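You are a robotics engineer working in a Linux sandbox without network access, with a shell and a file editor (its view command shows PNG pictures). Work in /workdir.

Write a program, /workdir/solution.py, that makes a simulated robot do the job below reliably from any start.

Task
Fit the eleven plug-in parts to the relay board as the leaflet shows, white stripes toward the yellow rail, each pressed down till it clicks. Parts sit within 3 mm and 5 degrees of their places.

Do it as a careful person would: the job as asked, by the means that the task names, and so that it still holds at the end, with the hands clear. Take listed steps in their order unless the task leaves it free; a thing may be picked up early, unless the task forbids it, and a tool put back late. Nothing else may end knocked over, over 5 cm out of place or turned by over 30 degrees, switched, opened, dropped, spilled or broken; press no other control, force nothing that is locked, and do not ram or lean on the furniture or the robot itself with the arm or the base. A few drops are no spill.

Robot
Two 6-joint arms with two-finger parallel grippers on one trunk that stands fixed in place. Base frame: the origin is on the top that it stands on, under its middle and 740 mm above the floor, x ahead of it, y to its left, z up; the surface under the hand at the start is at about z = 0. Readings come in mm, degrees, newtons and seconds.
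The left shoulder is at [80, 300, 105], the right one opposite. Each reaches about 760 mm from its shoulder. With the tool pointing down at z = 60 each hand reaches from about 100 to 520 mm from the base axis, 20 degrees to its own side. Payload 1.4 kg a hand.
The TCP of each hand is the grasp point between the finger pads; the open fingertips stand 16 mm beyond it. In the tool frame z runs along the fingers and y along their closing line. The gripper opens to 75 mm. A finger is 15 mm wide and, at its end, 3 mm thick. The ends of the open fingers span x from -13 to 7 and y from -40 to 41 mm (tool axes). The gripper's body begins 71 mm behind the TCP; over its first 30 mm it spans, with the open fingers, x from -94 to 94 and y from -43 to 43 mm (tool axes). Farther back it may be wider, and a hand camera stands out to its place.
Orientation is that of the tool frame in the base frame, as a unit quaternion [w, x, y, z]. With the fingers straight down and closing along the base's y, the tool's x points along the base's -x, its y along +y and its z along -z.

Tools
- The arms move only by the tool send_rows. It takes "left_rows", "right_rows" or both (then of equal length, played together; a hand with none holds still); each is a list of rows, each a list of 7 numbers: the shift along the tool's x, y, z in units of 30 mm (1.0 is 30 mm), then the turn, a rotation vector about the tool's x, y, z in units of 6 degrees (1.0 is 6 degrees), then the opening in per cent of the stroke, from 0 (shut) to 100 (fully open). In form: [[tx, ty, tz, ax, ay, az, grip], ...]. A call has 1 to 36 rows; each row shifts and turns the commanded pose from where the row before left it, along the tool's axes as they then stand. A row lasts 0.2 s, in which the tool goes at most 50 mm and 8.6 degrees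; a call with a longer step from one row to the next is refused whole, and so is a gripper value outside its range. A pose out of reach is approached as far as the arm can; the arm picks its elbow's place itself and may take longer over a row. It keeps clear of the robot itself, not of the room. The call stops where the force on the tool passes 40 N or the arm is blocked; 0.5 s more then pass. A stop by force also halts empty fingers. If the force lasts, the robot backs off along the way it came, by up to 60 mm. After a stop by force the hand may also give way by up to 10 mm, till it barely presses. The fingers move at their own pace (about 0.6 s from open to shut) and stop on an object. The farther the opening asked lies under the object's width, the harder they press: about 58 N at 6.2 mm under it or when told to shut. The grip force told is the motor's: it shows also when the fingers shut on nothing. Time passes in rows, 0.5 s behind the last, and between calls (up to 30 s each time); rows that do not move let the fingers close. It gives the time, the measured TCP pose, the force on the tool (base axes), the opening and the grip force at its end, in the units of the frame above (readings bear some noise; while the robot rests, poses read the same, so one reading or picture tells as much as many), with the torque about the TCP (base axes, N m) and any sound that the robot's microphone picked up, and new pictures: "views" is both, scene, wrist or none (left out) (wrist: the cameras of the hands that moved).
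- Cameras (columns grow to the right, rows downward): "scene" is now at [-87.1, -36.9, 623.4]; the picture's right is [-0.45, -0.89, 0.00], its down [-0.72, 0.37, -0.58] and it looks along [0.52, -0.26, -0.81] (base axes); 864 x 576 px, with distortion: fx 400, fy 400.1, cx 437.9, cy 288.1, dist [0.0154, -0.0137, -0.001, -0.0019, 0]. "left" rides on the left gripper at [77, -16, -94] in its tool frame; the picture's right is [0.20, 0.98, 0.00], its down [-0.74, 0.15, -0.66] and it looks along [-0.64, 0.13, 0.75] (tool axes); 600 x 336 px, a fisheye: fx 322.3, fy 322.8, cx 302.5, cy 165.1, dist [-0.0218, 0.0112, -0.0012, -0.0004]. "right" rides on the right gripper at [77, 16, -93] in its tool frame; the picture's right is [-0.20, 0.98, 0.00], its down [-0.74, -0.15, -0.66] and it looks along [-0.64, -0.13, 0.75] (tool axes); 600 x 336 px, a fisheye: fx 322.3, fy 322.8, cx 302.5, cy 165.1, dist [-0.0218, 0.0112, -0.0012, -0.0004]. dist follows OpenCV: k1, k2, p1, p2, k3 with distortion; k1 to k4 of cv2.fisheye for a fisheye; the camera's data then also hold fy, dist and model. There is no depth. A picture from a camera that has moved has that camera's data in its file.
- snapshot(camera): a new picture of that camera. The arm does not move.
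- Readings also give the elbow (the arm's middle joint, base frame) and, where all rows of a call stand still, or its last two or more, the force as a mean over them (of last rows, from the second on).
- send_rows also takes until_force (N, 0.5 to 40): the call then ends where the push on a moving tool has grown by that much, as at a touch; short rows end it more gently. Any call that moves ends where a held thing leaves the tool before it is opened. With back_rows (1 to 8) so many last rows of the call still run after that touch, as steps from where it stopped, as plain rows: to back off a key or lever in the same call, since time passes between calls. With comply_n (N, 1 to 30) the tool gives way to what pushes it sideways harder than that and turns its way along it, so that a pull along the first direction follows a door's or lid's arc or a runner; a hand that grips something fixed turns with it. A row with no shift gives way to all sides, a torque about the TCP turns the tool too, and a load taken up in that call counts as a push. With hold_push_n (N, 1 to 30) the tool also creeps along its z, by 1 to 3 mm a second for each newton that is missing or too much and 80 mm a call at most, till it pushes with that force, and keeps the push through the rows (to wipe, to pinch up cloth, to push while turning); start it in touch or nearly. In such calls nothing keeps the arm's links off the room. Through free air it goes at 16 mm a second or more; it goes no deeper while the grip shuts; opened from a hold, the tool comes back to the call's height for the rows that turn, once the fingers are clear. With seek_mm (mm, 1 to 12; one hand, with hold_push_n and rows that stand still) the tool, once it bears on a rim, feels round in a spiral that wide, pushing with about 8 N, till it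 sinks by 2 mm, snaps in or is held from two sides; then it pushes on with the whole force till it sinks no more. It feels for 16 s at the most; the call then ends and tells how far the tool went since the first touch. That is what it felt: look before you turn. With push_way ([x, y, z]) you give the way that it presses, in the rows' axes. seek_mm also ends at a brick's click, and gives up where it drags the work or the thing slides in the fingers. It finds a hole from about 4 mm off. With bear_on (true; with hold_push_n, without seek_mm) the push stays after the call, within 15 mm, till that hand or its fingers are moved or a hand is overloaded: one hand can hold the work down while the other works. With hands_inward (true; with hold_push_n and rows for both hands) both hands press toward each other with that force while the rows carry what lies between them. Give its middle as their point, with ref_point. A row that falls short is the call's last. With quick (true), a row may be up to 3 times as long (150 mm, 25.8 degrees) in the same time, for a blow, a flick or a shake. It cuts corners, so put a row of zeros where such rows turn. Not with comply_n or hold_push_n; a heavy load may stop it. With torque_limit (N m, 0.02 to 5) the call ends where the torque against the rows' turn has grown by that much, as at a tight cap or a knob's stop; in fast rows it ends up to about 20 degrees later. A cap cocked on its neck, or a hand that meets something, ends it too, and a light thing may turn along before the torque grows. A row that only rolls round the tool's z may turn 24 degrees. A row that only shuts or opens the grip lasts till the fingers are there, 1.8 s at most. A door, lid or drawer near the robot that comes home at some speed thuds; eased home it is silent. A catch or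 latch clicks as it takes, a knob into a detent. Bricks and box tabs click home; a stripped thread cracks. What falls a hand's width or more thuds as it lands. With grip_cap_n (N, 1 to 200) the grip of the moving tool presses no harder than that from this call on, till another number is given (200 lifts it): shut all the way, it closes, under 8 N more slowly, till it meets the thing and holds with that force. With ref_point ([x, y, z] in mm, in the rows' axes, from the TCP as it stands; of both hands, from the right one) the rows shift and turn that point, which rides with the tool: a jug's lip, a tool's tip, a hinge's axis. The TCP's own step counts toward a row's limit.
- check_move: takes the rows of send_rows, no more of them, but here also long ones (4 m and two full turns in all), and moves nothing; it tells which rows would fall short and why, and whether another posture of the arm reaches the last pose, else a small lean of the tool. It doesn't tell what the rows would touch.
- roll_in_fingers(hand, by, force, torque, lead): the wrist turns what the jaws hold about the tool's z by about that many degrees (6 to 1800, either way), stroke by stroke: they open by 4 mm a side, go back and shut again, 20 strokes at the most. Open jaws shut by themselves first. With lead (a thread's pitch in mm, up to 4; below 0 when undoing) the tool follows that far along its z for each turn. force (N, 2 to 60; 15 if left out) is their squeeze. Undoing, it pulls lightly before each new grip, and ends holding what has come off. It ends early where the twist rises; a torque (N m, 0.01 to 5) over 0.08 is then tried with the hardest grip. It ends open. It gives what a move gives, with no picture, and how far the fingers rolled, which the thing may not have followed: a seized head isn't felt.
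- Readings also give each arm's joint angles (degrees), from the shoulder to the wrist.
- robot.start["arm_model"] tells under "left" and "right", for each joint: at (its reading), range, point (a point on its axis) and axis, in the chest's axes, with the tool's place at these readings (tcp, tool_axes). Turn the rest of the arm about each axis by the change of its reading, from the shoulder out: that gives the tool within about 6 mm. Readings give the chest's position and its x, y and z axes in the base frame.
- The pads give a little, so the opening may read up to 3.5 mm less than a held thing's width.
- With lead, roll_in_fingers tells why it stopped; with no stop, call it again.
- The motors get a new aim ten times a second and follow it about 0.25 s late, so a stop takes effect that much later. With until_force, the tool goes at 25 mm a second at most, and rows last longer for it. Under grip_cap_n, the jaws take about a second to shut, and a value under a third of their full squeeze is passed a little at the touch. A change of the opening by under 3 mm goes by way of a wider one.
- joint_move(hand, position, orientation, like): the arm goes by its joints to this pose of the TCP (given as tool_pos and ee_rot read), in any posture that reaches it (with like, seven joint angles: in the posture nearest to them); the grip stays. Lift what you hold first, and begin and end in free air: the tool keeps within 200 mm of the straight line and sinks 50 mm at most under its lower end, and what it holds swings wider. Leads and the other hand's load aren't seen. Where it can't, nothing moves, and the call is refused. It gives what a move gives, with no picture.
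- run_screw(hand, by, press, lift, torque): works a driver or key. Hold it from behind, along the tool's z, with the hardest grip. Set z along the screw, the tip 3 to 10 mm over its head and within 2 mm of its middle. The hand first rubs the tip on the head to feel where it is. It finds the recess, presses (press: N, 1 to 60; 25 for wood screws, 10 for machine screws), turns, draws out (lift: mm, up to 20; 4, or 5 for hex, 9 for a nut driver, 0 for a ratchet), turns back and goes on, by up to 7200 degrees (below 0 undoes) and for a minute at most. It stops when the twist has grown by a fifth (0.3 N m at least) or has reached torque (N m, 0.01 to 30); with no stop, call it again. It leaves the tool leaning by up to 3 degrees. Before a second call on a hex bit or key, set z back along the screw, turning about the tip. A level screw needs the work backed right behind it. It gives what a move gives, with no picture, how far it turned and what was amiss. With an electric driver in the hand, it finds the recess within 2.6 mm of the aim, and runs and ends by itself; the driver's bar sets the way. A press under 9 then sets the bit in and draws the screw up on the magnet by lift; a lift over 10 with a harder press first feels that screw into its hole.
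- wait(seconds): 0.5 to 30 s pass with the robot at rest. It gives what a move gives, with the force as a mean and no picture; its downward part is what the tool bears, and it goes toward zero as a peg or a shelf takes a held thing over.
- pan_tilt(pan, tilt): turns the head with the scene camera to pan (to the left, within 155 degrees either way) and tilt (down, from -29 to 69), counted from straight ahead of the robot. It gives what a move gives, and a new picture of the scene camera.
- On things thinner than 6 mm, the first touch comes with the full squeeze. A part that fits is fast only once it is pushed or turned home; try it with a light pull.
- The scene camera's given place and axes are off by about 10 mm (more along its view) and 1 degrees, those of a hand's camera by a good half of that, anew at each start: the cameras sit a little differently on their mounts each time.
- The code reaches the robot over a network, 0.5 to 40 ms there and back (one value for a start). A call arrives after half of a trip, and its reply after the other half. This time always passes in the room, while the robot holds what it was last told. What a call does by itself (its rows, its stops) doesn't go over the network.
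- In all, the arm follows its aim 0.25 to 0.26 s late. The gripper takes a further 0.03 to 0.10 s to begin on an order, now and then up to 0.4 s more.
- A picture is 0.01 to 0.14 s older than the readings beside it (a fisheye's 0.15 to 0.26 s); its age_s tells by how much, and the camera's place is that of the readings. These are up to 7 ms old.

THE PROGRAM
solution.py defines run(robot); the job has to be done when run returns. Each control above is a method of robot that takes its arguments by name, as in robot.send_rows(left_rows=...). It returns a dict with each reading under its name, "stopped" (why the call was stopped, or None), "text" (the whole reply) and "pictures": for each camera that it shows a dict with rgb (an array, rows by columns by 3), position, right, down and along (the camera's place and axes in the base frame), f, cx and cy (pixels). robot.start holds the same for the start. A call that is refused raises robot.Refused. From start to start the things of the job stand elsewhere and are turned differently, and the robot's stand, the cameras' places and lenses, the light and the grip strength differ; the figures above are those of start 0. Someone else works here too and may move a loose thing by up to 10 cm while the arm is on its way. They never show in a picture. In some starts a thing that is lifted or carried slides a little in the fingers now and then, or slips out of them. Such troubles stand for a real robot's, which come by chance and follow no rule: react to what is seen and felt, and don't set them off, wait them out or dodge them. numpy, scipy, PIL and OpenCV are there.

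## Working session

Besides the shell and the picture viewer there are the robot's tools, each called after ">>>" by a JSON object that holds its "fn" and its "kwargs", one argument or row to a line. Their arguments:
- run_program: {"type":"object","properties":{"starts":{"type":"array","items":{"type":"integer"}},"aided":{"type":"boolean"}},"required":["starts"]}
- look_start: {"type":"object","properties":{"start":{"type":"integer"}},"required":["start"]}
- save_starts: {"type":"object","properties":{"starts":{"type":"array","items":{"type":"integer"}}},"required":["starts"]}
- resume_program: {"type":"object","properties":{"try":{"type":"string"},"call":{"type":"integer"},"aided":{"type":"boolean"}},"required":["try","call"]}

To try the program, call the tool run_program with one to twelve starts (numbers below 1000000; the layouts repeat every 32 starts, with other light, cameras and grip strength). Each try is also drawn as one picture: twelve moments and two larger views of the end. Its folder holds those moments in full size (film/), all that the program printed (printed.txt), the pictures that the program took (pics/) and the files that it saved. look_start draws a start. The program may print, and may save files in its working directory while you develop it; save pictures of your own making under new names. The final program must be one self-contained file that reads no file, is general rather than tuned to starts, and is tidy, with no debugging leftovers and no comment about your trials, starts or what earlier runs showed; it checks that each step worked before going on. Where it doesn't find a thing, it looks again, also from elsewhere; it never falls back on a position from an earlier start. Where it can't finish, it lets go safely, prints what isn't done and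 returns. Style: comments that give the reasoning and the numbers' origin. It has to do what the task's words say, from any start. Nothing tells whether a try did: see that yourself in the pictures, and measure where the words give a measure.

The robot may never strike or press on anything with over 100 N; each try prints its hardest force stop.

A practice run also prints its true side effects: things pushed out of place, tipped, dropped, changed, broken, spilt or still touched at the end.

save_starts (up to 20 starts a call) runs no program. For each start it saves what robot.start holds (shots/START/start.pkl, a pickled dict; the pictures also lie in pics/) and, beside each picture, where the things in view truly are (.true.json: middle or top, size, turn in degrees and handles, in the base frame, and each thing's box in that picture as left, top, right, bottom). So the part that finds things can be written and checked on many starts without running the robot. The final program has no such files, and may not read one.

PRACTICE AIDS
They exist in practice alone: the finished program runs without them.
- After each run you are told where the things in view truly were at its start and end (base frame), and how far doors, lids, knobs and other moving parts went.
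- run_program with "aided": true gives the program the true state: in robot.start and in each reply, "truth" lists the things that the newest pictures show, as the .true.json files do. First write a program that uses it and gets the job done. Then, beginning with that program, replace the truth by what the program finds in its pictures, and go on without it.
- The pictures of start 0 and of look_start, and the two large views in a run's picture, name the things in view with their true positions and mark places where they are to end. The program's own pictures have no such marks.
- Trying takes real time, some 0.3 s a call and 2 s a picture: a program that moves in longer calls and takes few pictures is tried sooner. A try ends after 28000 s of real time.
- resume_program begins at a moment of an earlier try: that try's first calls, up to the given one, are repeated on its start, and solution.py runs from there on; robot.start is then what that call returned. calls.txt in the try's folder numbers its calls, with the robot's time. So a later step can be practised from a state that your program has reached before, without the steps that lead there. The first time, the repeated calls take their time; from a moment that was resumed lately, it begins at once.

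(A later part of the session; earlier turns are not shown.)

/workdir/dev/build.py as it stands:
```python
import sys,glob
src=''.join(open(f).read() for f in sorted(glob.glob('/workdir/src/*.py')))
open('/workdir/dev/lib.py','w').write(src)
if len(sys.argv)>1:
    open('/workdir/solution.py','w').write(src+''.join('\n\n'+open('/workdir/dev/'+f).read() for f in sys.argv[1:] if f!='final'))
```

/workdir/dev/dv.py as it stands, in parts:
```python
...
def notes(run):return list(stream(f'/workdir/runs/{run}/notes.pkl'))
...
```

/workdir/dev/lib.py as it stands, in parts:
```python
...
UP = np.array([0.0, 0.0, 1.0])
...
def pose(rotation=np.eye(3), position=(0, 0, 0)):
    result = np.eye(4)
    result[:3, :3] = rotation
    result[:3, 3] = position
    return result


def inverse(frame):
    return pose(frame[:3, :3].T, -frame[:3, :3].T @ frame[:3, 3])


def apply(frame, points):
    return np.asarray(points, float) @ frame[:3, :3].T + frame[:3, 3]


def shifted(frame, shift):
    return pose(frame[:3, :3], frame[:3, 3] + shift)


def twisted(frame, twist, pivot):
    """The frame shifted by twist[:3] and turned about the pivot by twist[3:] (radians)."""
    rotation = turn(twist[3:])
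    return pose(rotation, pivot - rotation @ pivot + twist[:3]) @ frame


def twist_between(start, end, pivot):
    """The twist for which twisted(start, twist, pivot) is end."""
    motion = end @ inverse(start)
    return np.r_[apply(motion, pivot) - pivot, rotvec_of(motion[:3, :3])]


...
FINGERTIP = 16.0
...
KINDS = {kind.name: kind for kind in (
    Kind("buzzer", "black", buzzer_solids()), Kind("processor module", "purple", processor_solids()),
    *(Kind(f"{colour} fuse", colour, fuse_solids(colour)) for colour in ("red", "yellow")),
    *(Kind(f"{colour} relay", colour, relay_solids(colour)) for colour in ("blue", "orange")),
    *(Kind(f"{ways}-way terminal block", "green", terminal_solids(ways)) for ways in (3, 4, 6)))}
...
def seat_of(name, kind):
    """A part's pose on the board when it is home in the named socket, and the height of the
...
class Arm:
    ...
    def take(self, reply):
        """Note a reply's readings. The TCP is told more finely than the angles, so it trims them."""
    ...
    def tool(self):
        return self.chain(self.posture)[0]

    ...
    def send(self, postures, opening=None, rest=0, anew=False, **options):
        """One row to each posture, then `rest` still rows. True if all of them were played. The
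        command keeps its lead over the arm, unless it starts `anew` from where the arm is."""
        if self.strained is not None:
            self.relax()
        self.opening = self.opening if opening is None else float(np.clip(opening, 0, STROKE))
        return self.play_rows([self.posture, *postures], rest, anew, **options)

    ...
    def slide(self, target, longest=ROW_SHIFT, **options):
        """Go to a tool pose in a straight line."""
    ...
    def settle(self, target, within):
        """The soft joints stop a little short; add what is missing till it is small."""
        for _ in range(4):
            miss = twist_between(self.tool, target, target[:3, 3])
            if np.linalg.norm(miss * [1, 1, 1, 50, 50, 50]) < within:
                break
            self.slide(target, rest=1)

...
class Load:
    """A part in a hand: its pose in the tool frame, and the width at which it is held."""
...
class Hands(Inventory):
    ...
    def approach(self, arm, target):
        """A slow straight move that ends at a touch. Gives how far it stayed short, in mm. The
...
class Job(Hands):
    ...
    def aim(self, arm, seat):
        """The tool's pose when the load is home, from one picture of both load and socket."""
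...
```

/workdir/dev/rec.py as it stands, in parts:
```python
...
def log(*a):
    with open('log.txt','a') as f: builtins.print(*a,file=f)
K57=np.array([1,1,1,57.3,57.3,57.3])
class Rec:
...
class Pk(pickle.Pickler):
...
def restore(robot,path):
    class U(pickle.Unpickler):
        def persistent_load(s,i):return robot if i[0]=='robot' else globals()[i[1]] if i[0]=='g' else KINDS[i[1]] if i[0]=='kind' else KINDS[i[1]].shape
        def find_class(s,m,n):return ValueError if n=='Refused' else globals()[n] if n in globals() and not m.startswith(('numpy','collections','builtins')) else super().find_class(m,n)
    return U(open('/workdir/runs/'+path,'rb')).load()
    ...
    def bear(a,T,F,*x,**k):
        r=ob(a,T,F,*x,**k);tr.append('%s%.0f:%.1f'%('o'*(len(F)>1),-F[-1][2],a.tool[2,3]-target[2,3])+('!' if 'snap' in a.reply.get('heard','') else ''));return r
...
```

```bash
cd /workdir; grep -n -A75 "^== F2 call 241" runs/033_start21/log.txt | cut -c1-230
```

```text
49:== F2 call 241 pic 55 t 520 cpu 167
50-inspect 57 yellow [ 794.7 -323.8   12. ] -> yellow fuse [ 814.9 -344.3    4.3] yaw -99 tilt 89 | true yellow fu [815.0, -344.0, 5.0] -99.0 88
51-  recheck 58 [ 0.9 -0.7  0.4 -0.2 -0.9  0. ] 0.90/0.88/739 yellow fuse [ 815.8 -345.     4.7] yaw -99 tilt 90 | true yellow fu [815.0, -344.0, 5.0] -99.0 88
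52-  dragged 263 right [-65.   0.   0.] [ 0.8 -0.3 -0.5] [ 0.3  1.  -0.1] [ -2.6  47.9  87.1 -14.   17.   85.8]
53-inspect 60 yellow [ 740.1 -328.9    4.3] -> yellow fuse [ 754.1 -341.8    4.2] yaw 81 tilt 89 | true yellow fu [754.0, -342.0, 5.0] -99.0 88
54-  recheck 61 [ 0.2  0.   0.5  0.1 -0.6 -0.2] 0.91/0.83/762 yellow fuse [ 754.3 -341.7    4.7] yaw 81 tilt 89 | true yellow fu [754.0, -342.0, 5.0] -99.0 88
55-  dragged 286 right [-46.  46.   0.] [ 0.7  0.1 -0.7] [ 0.2 -1.   0.1] [   3.6   44.1   79.9   11.5   -1.4 -103.8]
56-inspect 63 yellow [ 697.  -276.5    4.2] -> yellow fuse [ 709.8 -306.3    4.2] yaw 87 tilt 89 | true yellow fu [710.0, -307.0, 5.0] -93.0 88
57-  recheck 64 [ 0.6 -0.7  0.2  0.  -0.8  0. ] 0.91/0.77/774 yellow fuse [ 710.4 -307.     4.4] yaw 87 tilt 89 | true yellow fu [710.0, -307.0, 5.0] -93.0 88
58-  dragged 306 right [-46.  46.   0.] [ 0.7 -0.3 -0.7] [-0.1  0.9 -0.5] [ 2.9 45.9 69.  25.1 17.8 62.9]
59-inspect 66 yellow [ 670.6 -257.3    4.3] -> yellow fuse [ 701.9 -302.4    4.2] yaw -85 tilt 89 | true yellow fu [702.0, -302.0, 5.0] -86.0 88
60-  recheck 67 [-0.3  1.1  0.4  0.1 -0.5 -0.1] 0.91/0.75/820 yellow fuse [ 701.6 -301.3    4.6] yaw -85 tilt 89 | true yellow fu [702.0, -302.0, 5.0] -86.0 88
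61-  dragged 326 right [-46.  46.   0.] [ 0.5  0.1 -0.9] [ 0.3 -1.   0. ] [   7.8   42.9   70.1   37.4   -1.7 -102.4]
62-inspect 69 yellow [ 644.7 -241.9    4.2] -> yellow fuse [ 661.2 -259.4    4.4] yaw -80 tilt 89 | true yellow fu [661.0, -259.0, 5.0] -81.0 88
63-  recheck 70 [ 0.1  0.3  0.5 -0.  -0.9 -0.6] 0.92/0.83/802 yellow fuse [ 661.3 -259.     4.9] yaw -81 tilt 89 | true yellow fu [661.0, -259.0, 5.0] -81.0 88
64-  dragged 347 right [-7.8 29.   0. ] [ 0.5  0.  -0.8] [-0.4 -0.9 -0.3] [ 13.7  53.   49.9  45.3   6.7 -51.2]
65-inspect 72 yellow [ 643.3 -214.9    4.3] -> yellow fuse [ 657.8 -229.5    4.4] yaw 100 tilt 89 | true yellow fu [658.0, -230.0, 5.0] -80.0 88
66-  recheck 73 [ 0.2 -1.   0.5  0.3 -0.5  0.4] 0.90/0.61/800 yellow fuse [ 658.  -230.6    4.9] yaw 100 tilt 89 | true yellow fu [658.0, -230.0, 5.0] -80.0 88
67-  dragged 367 right [ -0. -30.   0.] [ 0.5 -0.1 -0.9] [-0.1  1.  -0.2] [ 1.8 47.3 61.  42.2  7.3 75.3]
68-inspect 76 yellow [ 648.2 -249.2    4.3] -> yellow fuse [ 662.8 -259.6    4.4] yaw 100 tilt 89 | true yellow fu [663.0, -260.0, 5.0] -80.0 88
69-  recheck 77 [ 0.9 -1.8 -0.2  0.2 -0.6  0.2] 0.90/0.77/852 yellow fuse [ 663.7 -261.3    4.1] yaw 100 tilt 89 | true yellow fu [663.0, -260.0, 5.0] -80.0 88
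70-  dragged 389 right [-7.8 29.   0. ] [ 0.5 -0.1 -0.9] [ 0.  -1.   0.1] [ 14.6  52.7  51.9  50.2  13.  -85.2]
71-inspect 79 yellow [ 643.  -216.2    4.3] -> yellow fuse [ 658.2 -233.9    4.4] yaw -79 tilt 88 | true yellow fu [658.0, -234.0, 5.0] -80.0 88
72-  recheck 80 [ 0.4  0.1  0.4  0.2 -1.  -0.1] 0.94/0.78/827 yellow fuse [ 658.6 -233.7    4.8] yaw -80 tilt 89 | true yellow fu [658.0, -234.0, 5.0] -80.0 88
73-  dragged 407 right [-7.8 29.   0. ] [ 0.6  0.3 -0.8] [-0.7  0.7 -0.2] [ -0.5  50.9  60.2  33.2 -17.9  40. ]
74-inspect 82 yellow [ 639.  -187.2    4.3] -> yellow fuse [ 653.8 -202.4    4.5] yaw 101 tilt 89 | true yellow fu [654.0, -202.0, 5.0] -79.0 88
75-  recheck 83 [-0.2  0.5  0.2  0.2 -0.5 -0.5] 0.91/0.81/858 yellow fuse [ 653.7 -201.9    4.7] yaw 101 tilt 89 | true yellow fu [654.0, -202.0, 5.0] -79.0 88
76-  dragged 423 right [ -0. -30.   0.] [ 0.5  0.1 -0.9] [ 0.2 -1.   0. ] [ 12.4  44.1  68.7  37.1   4.8 -96.3]
77-inspect 85 yellow [ 645.1 -220.7    4.3] -> yellow fuse [ 658.8 -232.6    4.6] yaw -78 tilt 88 | true yellow fu [659.0, -233.0, 5.0] -79.0 88
78-  recheck 86 [ 0.6 -0.5  0.3  0.2 -0.8 -0. ] 0.89/0.71/739 yellow fuse [ 659.4 -233.1    4.9] yaw -79 tilt 89 | true yellow fu [659.0, -233.0, 5.0] -79.0 88
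79-  dragged 443 right [  7.8 -29.    0. ] [ 0.6 -0.2 -0.8] [-0.6  0.6 -0.6] [ 6.  54.2 46.7 44.8 18.4 35.5]
80-== F2 call 443 pic 86 t 1095 cpu 435
81-inspect 88 yellow [ 653.  -252.5    4.3] -> yellow fuse [ 667.7 -261.8    4.5] yaw -79 tilt 89 | true yellow fu [668.0, -262.0, 5.0] -79.0 88
82-  recheck 89 [ 0.9  0.9  0.3  0.1 -1.1 -0.2] 0.93/0.81/695 yellow fuse [ 668.7 -261.     4.9] yaw -79 tilt 90 | true yellow fu [668.0, -262.0, 5.0] -79.0 88
83-  picked 461 right rough width 29.4 of 36.0 [-1.2  0.7 15.1] [-0.2 -0.8 -0.6]
84-  approach 465 short 4.9 [-1.5  4.7  5.1]
85-  aside 467 {'topple': False} [138.9 -92.9   4.6]
86-inspect 91 yellow [138.9 -92.9   4.6] -> yellow fuse [ 146.2 -103.8    4. ] yaw -165 tilt 88 | true yellow fu [145.0, -104.0, 5.0] 15.0 88
87-  recheck 92 [-0.6  0.1  1.  -0.   0.   0.1] 0.94/0.72/898 yellow fuse [ 145.6 -103.8    5. ] yaw -164 tilt 88 | true yellow fu [145.0, -104.0, 5.0] 15.0 88
88-  picked 481 right  width 29.0 of 30.0 [ 0.   0.  20.2] [ 0.   0.8 -0.6]
89-  load 93 True [ 0.2  0.2 -0.4  0.2  0.1 -0.3] 0.92/0.67/855 0.93/0.67/862
90-  load 94 True [-0.1  0.   0.2 -0.2 -0.8 -0.2] 0.91/0.83/862 0.92/0.82/860
91-  load 95 True [-0.   0.  -0.   0.1 -0.2 -0.2] 0.91/0.86/864 0.91/0.85/861
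92-  push 496 yellow fuse True 3:7.1 o3:5.1 7:2.6 12:-3.2! end [-3.  -0.8 -3.3 -0.1  0.7 -0. ] F [-0.6 -0.3 14. ] z [ 0.6  0.6 -0.6]
93-  seated 96 yellow fuse True 0.61/0.62/618 0.61/0.62/620
94-== K1 call 502 pic 96 t 1220 cpu 475
95-inspect 98 blue [ 379.2 -319.5   12. ] -> blue relay [ 398.8 -325.2   18.8] yaw -123 tilt 1 | true blue rela [399.0, -325.0, 19.0] -124.0 0
96-  recheck 99 [ 0.5  1.2 -0.3  0.4 -0.2 -0.4] 1.00/0.66/1201 blue relay [ 399.3 -323.9   18.5] yaw -123 tilt 1 | true blue rela [399.0, -325.0, 19.0] -124.0 0
97-  picked 515 right  width 25.9 of 27.0 [ 1.  -0.  27.8] [ 0.  0. -1.]
98-  load 100 True [-0.1  0.1 -0.   0.2 -0.2 -0.2] 0.97/0.35/1081 0.96/0.32/1075
99-  load 101 True [ 0.5  0.1 -0.5  0.5 -0.1 -0.2] 0.94/0.76/1174 0.93/0.73/1170
100-  load 102 True [-0.1  0.   0.2  0.1  0.2  0. ] 0.94/0.80/1176 0.94/0.81/1178
101-  push 534 blue relay True 3:5.0 o3:5.2 7:1.9 12:1.0 17:-1.9! end [-3.1  1.5 -1.9  0.   0.2  0.4] F [ 0.4  0.  16.6] z [-0. -0. -1.]
102-  seated 103 blue relay True 0.97/0.93/1229 0.44/0.69/638
103-== K2 call 540 pic 103 t 1287 cpu 492
104-inspect 105 orange [426.2   5.9  12. ] -> orange relay [420.8 -13.7  19.2] yaw -173 tilt 1 | true orange re [420.0, -14.0, 19.0] -173.0 0
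105-  recheck 106 [ 0.1  0.2 -0.9  0.2 -0.1  0.2] 1.00/0.66/1262 orange relay [420.7 -13.5  18.3] yaw -173 tilt 1 | true orange re [420.0, -14.0, 19.0] -173.0 0
106-  picked 556 right  width 25.9 of 27.0 [ 0.   0.  28.5] [-0.2  0.  -1. ]
107-  load 107 True [-0.6 -0.1  0.6  0.   1.4 -0.1] 0.85/0.71/1140 0.86/0.72/1143
108-  load 108 True [-0.2 -0.   0.2  0.1  0.5 -0.1] 0.94/0.91/1302 0.94/0.90/1301
109-  approach 566 short 5.5 [-0.7  1.2  6.1]
110-  recheck 109 [-0.5 -0.3 -0.4  0.3  0.6 -0.2] 1.00/0.90/1368 orange relay [180.  117.9  18.6] yaw -60 tilt 1 | true orange re [181.0, 117.0, 19.0] -60.0 0
111-  set down 570
112-  recheck 110 [ 2.2 -0.4 -0.6 -0.2  0.2 -0.2] 1.00/0.88/1216 orange relay [182.2 117.5  18. ] yaw -60 tilt 1 | true orange re [181.0, 117.0, 19.0] -60.0 0
113-  picked 577 right  width 19.6 of 20.6 [ 0.   0.  28.5] [ 0.   0.2 -1. ]
114-  load 111 True [ 0.1 -0.1 -0.7 -0.3  0.4 -0. ] 1.00/0.79/1188 0.97/0.79/1179
115-  load 112 True [ 0.3  0.  -0.4  0.2  0.3  0.1] 1.00/0.78/1205 1.00/0.78/1202
116-  load 113 True [ 0.3  0.  -0.5 -0.1 -0.2  0. ] 1.00/0.79/1213 1.00/0.79/1208
117-  push 594 orange relay True 3:6.9 o3:5.5 7:3.1 12:1.2 17:-2.1! end [-0.6  0.7 -2.1 -0.4  0.6  0.2] F [ 1.8  1.  15.7] z [ 0.1  0.1 -1. ]
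118-  seated 114 orange relay True 0.99/0.92/1211 0.49/0.68/670
119-== K3 call 600 pic 114 t 1379 cpu 515
120-inspect 116 orange [302.6 218.3  12. ] -> orange relay [297.5 200.9  19.1] yaw 128 tilt 0 | true orange re [297.0, 203.0, 19.0] 127.0 0
121-  recheck 117 [ 1.2  1.3  1.  -0.1 -0.  -1.1] 0.96/0.78/1321 orange relay [298.6 202.3  20. ] yaw 127 tilt 0 | true orange re [297.0, 203.0, 19.0] 127.0 0
122-  picked 619 right  width 26.2 of 27.0 [ 9.   0.  20.2] [ 0.8  0.  -0.6]
123-  load 118 True [-0.7  0.3  0.1  0.5 -0.6  0.6] 0.83/0.78/1044 0.82/0.86/1079
124-  load 119 True [-0.2 -0.1  0.3  0.3  0.3 -0.2] 0.89/0.56/1062 0.88/0.52/1042
```

```bash
cd /workdir; export OMP_NUM_THREADS=1 OPENBLAS_NUM_THREADS=1; cat > dev/exp_x.py <<'EOF'
def run(robot):
    robot=Rec(robot);c,x=restore(robot,'033_start18/state639.pkl');robot.n=752
    for a in c.arms.values():a.take(robot.start);a.aim=a.reading
    arm=c.arms['right'];k=KINDS['6-way terminal block'];c.spots=[];c.parts=[]
    f=open('/workdir/runs/033_start18/notes.pkl','rb')
    while True:
        n=pickle.load(f)
        if n[0]==146:break
    load=arm.load=Load(k,inverse(n[2])@n[5],14.2);seat=seat_of('X2',k)[0]
    def tr(tag):
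        t=[t for t in robot.truth if 'six' in t['name']]
        log('   ',tag,'heard',repr(arm.sounds),'dz %.1f'%(arm.tool[2,3]-target[2,3]),t and (t[0]['centre'],t[0]['yaw'],t[0]['tilt']),twist_between(target,arm.tool,(target@load.in_tool)[:3,3])*K57);arm.sounds=''
    try:
      for tilt,remedy in [(0,'press'),(2.5,'regrip'),(-2.5,'regrip'),(2.5,'rock'),(-2.5,'rock'),(3.5,'press'),(-3.5,'press'),(3.5,'regrip'),(-3.5,'regrip')]:
        log('== tilt',tilt,remedy)
        target=c.aim(arm,seat);S=target@load.in_tool;pins=load.in_tool[:3,3]
        target=twisted(target,np.r_[0,0,0,np.radians(tilt)*S[:3,1]],S[:3,3])
        arm.slide(shifted(target,16*UP),rest=1);arm.settle(shifted(target,13*UP),1.0);arm.slide(shifted(target,9*UP),2,rest=1)
        start=shifted(target,7*UP);arm.sounds=''
        arm.bear([start],[-3*UP],pins,rest=2)
        for sw in(1.6,2.4):
            an=np.radians(np.arange(30,361,30));arm.bear([start]*13,[*np.c_[sw*np.cos(an),sw*np.sin(an),np.full(12,-3)],-3*UP],pins);tr('circle')
            if arm.tool[2,3]<target[2,3]+4:break
        here=arm.tool;deep=shifted(here,(target[2,3]+1-here[2,3])*UP)
        for F in(7,12):arm.bear([deep],[-F*UP],pins);tr(F)
        here=arm.tool
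        if remedy=='rock':
            for a in(2,-2,4,-4):
                arm.bear([twisted(deep,np.r_[0,0,0,np.radians(a)*S[:3,1]],S[:3,3])],[-12*UP],pins);tr('rock %d'%a)
        arm.bear([here],[-3*UP],pins);tr('ease')
        arm.opening=load.width+(7 if remedy=='press' else 4);arm.bear([here],[-1*UP],pins);tr('open')
        if remedy=='press':
            arm.load=None;arm.slide(shifted(here,30*UP),14,rest=1);tr('up');arm.send([],opening=0,rest=1)
            axes=here[:3,:3];corners=axes@np.array([(x,y,FINGERTIP) for x in(-6.6,5.4) for y in(-2.9,2.9)]).T;w=np.exp(-corners[2]/.7)
            top=apply(S,(0,0,26));T=pose(axes,top-(corners*w).sum(1)/w.sum());tip=apply(inverse(T),top)
            arm.slide(shifted(T,4*UP),6,rest=1);arm.settle(shifted(T,3*UP),1)
            for F in(3,7,12,17):arm.bear([T],[-F*UP],tip);tr('press %d'%F)
            arm.slide(shifted(here,30*UP),14,rest=1);tr('up');arm.send([],opening=load.width+7,rest=1)
            c.approach(arm,here);arm.load=load
        arm.opening=0;arm.bear([here],[-1*UP],pins,rest=3);tr('shut')
        if remedy=='regrip':
            h2=arm.tool
            for F in(7,12):arm.bear([h2],[-F*UP],pins);tr(F)
            arm.bear([h2],[-3*UP],pins);tr('ease')
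        load.in_tool=inverse(arm.tool)@S
        arm.slide(shifted(arm.tool,21*UP),6,rest=1);tr('out')
    except Exception:log(traceback.format_exc())
EOF
python3 dev/build.py rec.py exp_x.py
```

```text
(no output)
```

>>> {"fn": "resume_program", "kwargs": {
  "try": "033_start18",
  "call": 752,
  "aided": true
}}

```text
start 18: the program ran to its end; ended at 1599 s after 32 calls; force stops 0; side effects: none; picture: runs/034_start18/film.png
truly, at the start (base frame, mm): blue relay middle [319.0, -268.0, 19.0], turned -178.0 degrees; orange relay middle [356.0, 6.0, 19.0], turned 81.0 degrees; orange relay middle [299.0, -132.0, 23.0], turned -15.0 degrees; blue relay middle [452.0, -433.0, 19.0], turned 151.0 degrees; red fuse middle [205.0, 137.0, 5.0], turned -151.0 degrees; yellow fuse middle [641.0, -206.0, 5.0], turned 170.0 degrees; processor module middle [805.0, -292.0, 13.0], turned 87.0 degrees; plug-in buzzer middle [138.0, 44.0, 16.0], turned -160.0 degrees; three-way terminal block middle [579.0, -496.0, 13.0], turned -151.0 degrees; six-way terminal block middle [783.0, -418.0, 13.0], turned -6.0 degrees; four-way terminal block middle [189.0, -122.0, 8.0], turned 152.0 degrees; kitting block middle [633.0, -385.0, 6.0], turned -45.0 degrees; kitting block middle [223.0, -12.0, 6.0], turned -43.0 degrees; leaflet middle [666.0, 15.0, 133.0], turned -39.0 degrees
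truly, at the end (base frame, mm): blue relay middle [528.0, -202.0, 45.0], turned -45.0 degrees; orange relay middle [493.0, -166.0, 45.0], turned -45.0 degrees; orange relay middle [458.0, -131.0, 45.0], turned -45.0 degrees; blue relay middle [422.0, -95.0, 45.0], turned -45.0 degrees; red fuse middle [385.0, -132.0, 40.0], turned 135.0 degrees; yellow fuse middle [425.0, -172.0, 40.0], turned 135.0 degrees; processor module middle [470.0, -217.0, 39.0], turned -45.0 degrees; plug-in buzzer middle [510.0, -265.0, 41.0], turned -45.0 degrees; three-way terminal block middle [349.0, -168.0, 39.0], turned -45.0 degrees; six-way terminal block middle [382.0, -223.0, 35.0], turned -66.0 degrees; four-way terminal block middle [189.0, -122.0, 8.0], turned 152.0 degrees; kitting block middle [223.0, -12.0, 6.0], turned -43.0 degrees; kitting block middle [633.0, -385.0, 6.0], turned -45.0 degrees; leaflet middle [666.0, 15.0, 133.0], turned -39.0 degrees
```

```bash
cd /workdir; grep -v "^   !" runs/034*/log.txt | cut -c1-200
```

```text
== tilt 0 press
  load 1 True [ 0.1 -0.  -0.1 -0.1  0.   0.1] 0.67/0.22/72 0.73/0.26/79
    circle heard '' dz -2.4 ([392.0, -210.0, 40.0], -45.0, 0) [-3.9 -1.8 -2.4 -0.6  1.3  0.2]
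    7 heard '' dz -9.3 ([392.0, -210.0, 40.0], -45.0, 0) [-5.1 -1.3 -9.4 -0.6  1.9  0.4]
    12 heard '' dz -10.7 ([392.0, -210.0, 40.0], -45.0, 0) [ -5.9  -1.3 -10.7  -0.5   2.3   0.3]
    ease heard '' dz -10.3 ([392.0, -210.0, 40.0], -45.0, 0) [ -5.   -0.8 -10.3  -0.5   2.    0.4]
    open heard '' dz -10.2 ([392.0, -210.0, 40.0], -45.0, 0) [ -4.7  -1.  -10.2  -0.5   2.    0.4]
    up heard '' dz 15.2 ([391.0, -211.0, 40.0], -45.0, 1) [-6.3 -0.9 15.1 -0.7  2.6  0.4]
    press 3 heard '' dz 19.9 ([398.0, -214.0, 46.0], -44.0, 11) [ 1.8 -2.5 19.8 -0.4  1.9  0.4]
    press 7 heard '' dz 19.5 ([398.0, -214.0, 46.0], -44.0, 11) [ 1.5 -2.5 19.5 -0.4  2.   0.5]
    press 12 heard '' dz 19.0 ([398.0, -214.0, 46.0], -44.0, 11) [ 1.3 -2.6 18.9 -0.4  2.2  0.5]
    press 17 heard '' dz 18.7 ([398.0, -214.0, 46.0], -44.0, 11) [ 0.8 -2.5 18.6 -0.4  2.3  0.4]
    up heard '' dz 20.2 ([398.0, -214.0, 47.0], -44.0, 11) [ 0.9 -2.6 20.2 -0.4  1.6  0.3]
  approach 781 short 18.2 [-0.9 -0.7 18.4]
    shut heard '' dz -1.2 ([387.0, -217.0, 50.0], -53.0, 34) [ 2.5  4.4 -1.2  0.7  0.1  0.3]
    out heard '' dz 13.2 ([382.0, -223.0, 35.0], -66.0, 100) [ 1.7  4.6 13.1  0.6  0.6  0.2]
== tilt 2.5 regrip
Traceback (most recent call last):
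  File "solution.py", line 3195, in run
    target=c.aim(arm,seat);S=target@load.in_tool;pins=load.in_tool[:3,3]
  File "solution.py", line 2860, in aim
    picture = self.look_at_load(arm)
  File "solution.py", line 2585, in look_at_load
    self.check_grip(arm)
    ~~~~~~~~~~~~~~~^^^^^
  File "solution.py", line 1838, in check_grip
    raise Setback(f"the {load.kind.name} has slipped out")
<run_path>.Setback: the 6-way terminal block has slipped out
```

```bash
cd /workdir; sed -i 's/load=arm.load=Load/arm.opening=0;arm.parked=False;load=arm.load=Load/' dev/exp_x.py; python3 dev/build.py rec.py exp_x.py
```

```text
(no output)
```

>>> {"fn": "resume_program", "kwargs": {
  "try": "033_start18",
  "call": 752,
  "aided": true
}}

```text
start 18: the program ran to its end; ended at 1641 s after 71 calls; force stops 0; side effects: wj term1 is still touched; picture: runs/035_start18/film.png
truly, at the start (base frame, mm): blue relay middle [319.0, -268.0, 19.0], turned -178.0 degrees; orange relay middle [356.0, 6.0, 19.0], turned 81.0 degrees; orange relay middle [299.0, -132.0, 23.0], turned -15.0 degrees; blue relay middle [452.0, -433.0, 19.0], turned 151.0 degrees; red fuse middle [205.0, 137.0, 5.0], turned -151.0 degrees; yellow fuse middle [641.0, -206.0, 5.0], turned 170.0 degrees; processor module middle [805.0, -292.0, 13.0], turned 87.0 degrees; plug-in buzzer middle [138.0, 44.0, 16.0], turned -160.0 degrees; three-way terminal block middle [579.0, -496.0, 13.0], turned -151.0 degrees; six-way terminal block middle [783.0, -418.0, 13.0], turned -6.0 degrees; four-way terminal block middle [189.0, -122.0, 8.0], turned 152.0 degrees; kitting block middle [633.0, -385.0, 6.0], turned -45.0 degrees; kitting block middle [223.0, -12.0, 6.0], turned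 -43.0 degrees; leaflet middle [666.0, 15.0, 133.0], turned -39.0 degrees
truly, at the end (base frame, mm): blue relay middle [528.0, -202.0, 45.0], turned -45.0 degrees; orange relay middle [493.0, -166.0, 45.0], turned -45.0 degrees; orange relay middle [458.0, -131.0, 45.0], turned -45.0 degrees; blue relay middle [422.0, -95.0, 45.0], turned -45.0 degrees; red fuse middle [385.0, -132.0, 40.0], turned 135.0 degrees; yellow fuse middle [425.0, -172.0, 40.0], turned 135.0 degrees; processor module middle [470.0, -217.0, 39.0], turned -45.0 degrees; plug-in buzzer middle [510.0, -265.0, 41.0], turned -45.0 degrees; three-way terminal block middle [349.0, -168.0, 39.0], turned -45.0 degrees; six-way terminal block middle [392.0, -210.0, 40.0], turned -45.0 degrees; four-way terminal block middle [189.0, -122.0, 8.0], turned 152.0 degrees; kitting block middle [223.0, -12.0, 6.0], turned -43.0 degrees; kitting block middle [633.0, -385.0, 6.0], turned -45.0 degrees; leaflet middle [666.0, 15.0, 133.0], turned -39.0 degrees
```

```bash
cd /workdir; grep -v "^   !" runs/035*/log.txt | cut -c1-200
```

```text
== tilt 0 press
  load 1 True [ 0.1 -0.  -0.1 -0.1  0.   0.1] 0.66/0.22/72 0.72/0.28/79
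    circle heard '' dz 0.7 ([392.0, -211.0, 40.0], -46.0, 2) [ 0.4 -0.9  0.7 -0.5  0.5  0. ]
    7 heard '' dz -1.1 ([392.0, -211.0, 39.0], -45.0, 2) [ 0.4 -0.8 -1.1 -0.5  0.6  0.1]
    12 heard '' dz -1.4 ([392.0, -211.0, 39.0], -45.0, 2) [ 0.  -0.9 -1.4 -0.5  0.6  0.1]
    ease heard '' dz -0.9 ([392.0, -211.0, 39.0], -45.0, 2) [ 0.8 -0.7 -0.9 -0.5  0.6  0.2]
    open heard '' dz -3.0 ([392.0, -211.0, 39.0], -45.0, 0) [-0.5 -1.9 -3.  -0.8  1.   0.3]
    up heard '' dz 28.8 ([392.0, -211.0, 39.0], -45.0, 0) [ 1.1 -1.4 28.9 -0.8  0.6  0.2]
    press 3 heard 'snap' dz 17.2 ([392.0, -211.0, 39.0], -45.0, 0) [-0.  -3.5 17.2 -0.6  1.3  0.1]
    press 7 heard '' dz 16.9 ([392.0, -211.0, 39.0], -45.0, 0) [-0.3 -3.6 16.9 -0.6  1.3  0. ]
    press 12 heard '' dz 16.5 ([392.0, -211.0, 39.0], -45.0, 0) [-0.7 -3.4 16.5 -0.5  1.4  0.1]
    press 17 heard '' dz 16.0 ([392.0, -211.0, 39.0], -45.0, 0) [-1.  -3.1 16.  -0.5  1.5  0. ]
    up heard '' dz 22.7 ([392.0, -211.0, 39.0], -45.0, 0) [-0.6 -2.4 22.7 -0.8  1.6  0.1]
    shut heard '' dz -2.7 ([392.0, -211.0, 39.0], -45.0, 1) [-0.6 -0.2 -2.7 -0.5  0.6  0.1]
    out heard 'pop' dz -1.4 ([392.0, -210.0, 39.0], -46.0, 2) [-0.8  0.1 -1.5 -0.7  1.3 -0.2]
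== tilt 2.5 regrip
  load 2 True [ 0.2  0.   0.2  0.1 -0.3 -0. ] 0.69/0.20/74 0.77/0.09/79
    circle heard '' dz 1.1 ([392.0, -211.0, 40.0], -46.0, 4) [ 0.3  1.   1.1  0.6  0.1 -0.2]
    7 heard '' dz 0.5 ([392.0, -211.0, 40.0], -46.0, 4) [ 0.2  0.8  0.5  0.9 -0.  -0.2]
    12 heard '' dz -0.0 ([392.0, -211.0, 40.0], -46.0, 4) [-0.   0.8 -0.   1.3  0.1 -0.3]
    ease heard '' dz 0.6 ([392.0, -211.0, 40.0], -46.0, 4) [ 0.4  1.   0.5  1.6 -0.  -0.3]
    open heard '' dz -1.2 ([392.0, -211.0, 40.0], -45.0, 0) [-0.4  0.7 -1.3  1.5  0.2 -0.3]
    shut heard '' dz -1.3 ([392.0, -210.0, 40.0], -45.0, 1) [ 0.9  1.5 -1.4  1.8 -0.2 -0.4]
    7 heard '' dz -1.8 ([392.0, -210.0, 40.0], -45.0, 1) [ 0.6  1.6 -1.8  2.  -0.1 -0.4]
    12 heard '' dz -2.2 ([392.0, -210.0, 40.0], -45.0, 1) [ 0.4  1.6 -2.2  2.   0.  -0.4]
    ease heard '' dz -1.6 ([392.0, -210.0, 40.0], -45.0, 1) [ 0.6  1.8 -1.6  2.2 -0.4 -0.5]
    out heard '' dz 9.0 ([392.0, -210.0, 50.0], -45.0, 2) [ 1.   2.   8.9  1.9  0.6 -0.7]
== tilt -2.5 regrip
  load 3 True [ 0.   0.7  0.4  0.6  0.  -0.1] 0.70/0.27/76 0.72/0.13/75
    circle heard '' dz 2.4 ([391.0, -211.0, 42.0], -45.0, 3) [-0.6 -0.   2.4 -0.2  0.3  0.1]
    7 heard '' dz 1.9 ([391.0, -211.0, 42.0], -45.0, 3) [-0.7 -0.4  1.9 -0.2  0.3  0.2]
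    12 heard '' dz 1.5 ([391.0, -211.0, 42.0], -45.0, 3) [-1.1 -0.3  1.5 -0.3  0.5  0.2]
    ease heard '' dz 2.2 ([391.0, -211.0, 42.0], -45.0, 3) [-0.4 -0.4  2.2 -0.2  0.3  0.1]
    open heard '' dz -0.6 ([392.0, -211.0, 40.0], -45.0, 0) [-1.5 -0.7 -0.6 -0.3  0.7  0.2]
    shut heard '' dz -0.8 ([392.0, -210.0, 40.0], -45.0, 0) [ 0.1  0.1 -0.8 -0.1  0.5  0.4]
    7 heard '' dz -1.4 ([392.0, -210.0, 40.0], -45.0, 0) [-0.5  0.  -1.4 -0.1  0.6  0.6]
    12 heard '' dz -1.8 ([392.0, -210.0, 40.0], -45.0, 0) [-0.8 -0.2 -1.8 -0.2  0.7  0.6]
    ease heard '' dz -1.2 ([392.0, -210.0, 40.0], -45.0, 0) [-0.1 -0.1 -1.2 -0.2  0.4  0.7]
    out heard '' dz -0.2 ([392.0, -210.0, 40.0], -45.0, 1) [-0.9  0.1 -0.3 -0.3  1.1  0.6]
== tilt 2.5 rock
  load 4 True [-0.1 -0.  -0.2 -0.  -0.5 -0.1] 0.74/0.19/79 0.74/0.15/78
Traceback (most recent call last):
  File "solution.py", line 3195, in run
    target=c.aim(arm,seat);S=target@load.in_tool;pins=load.in_tool[:3,3]
  File "solution.py", line 2866, in aim
    raise Setback(f"the {arm.load.kind.name} cannot be seated as it now sits")
<run_path>.Setback: the 6-way terminal block cannot be seated as it now sits
```

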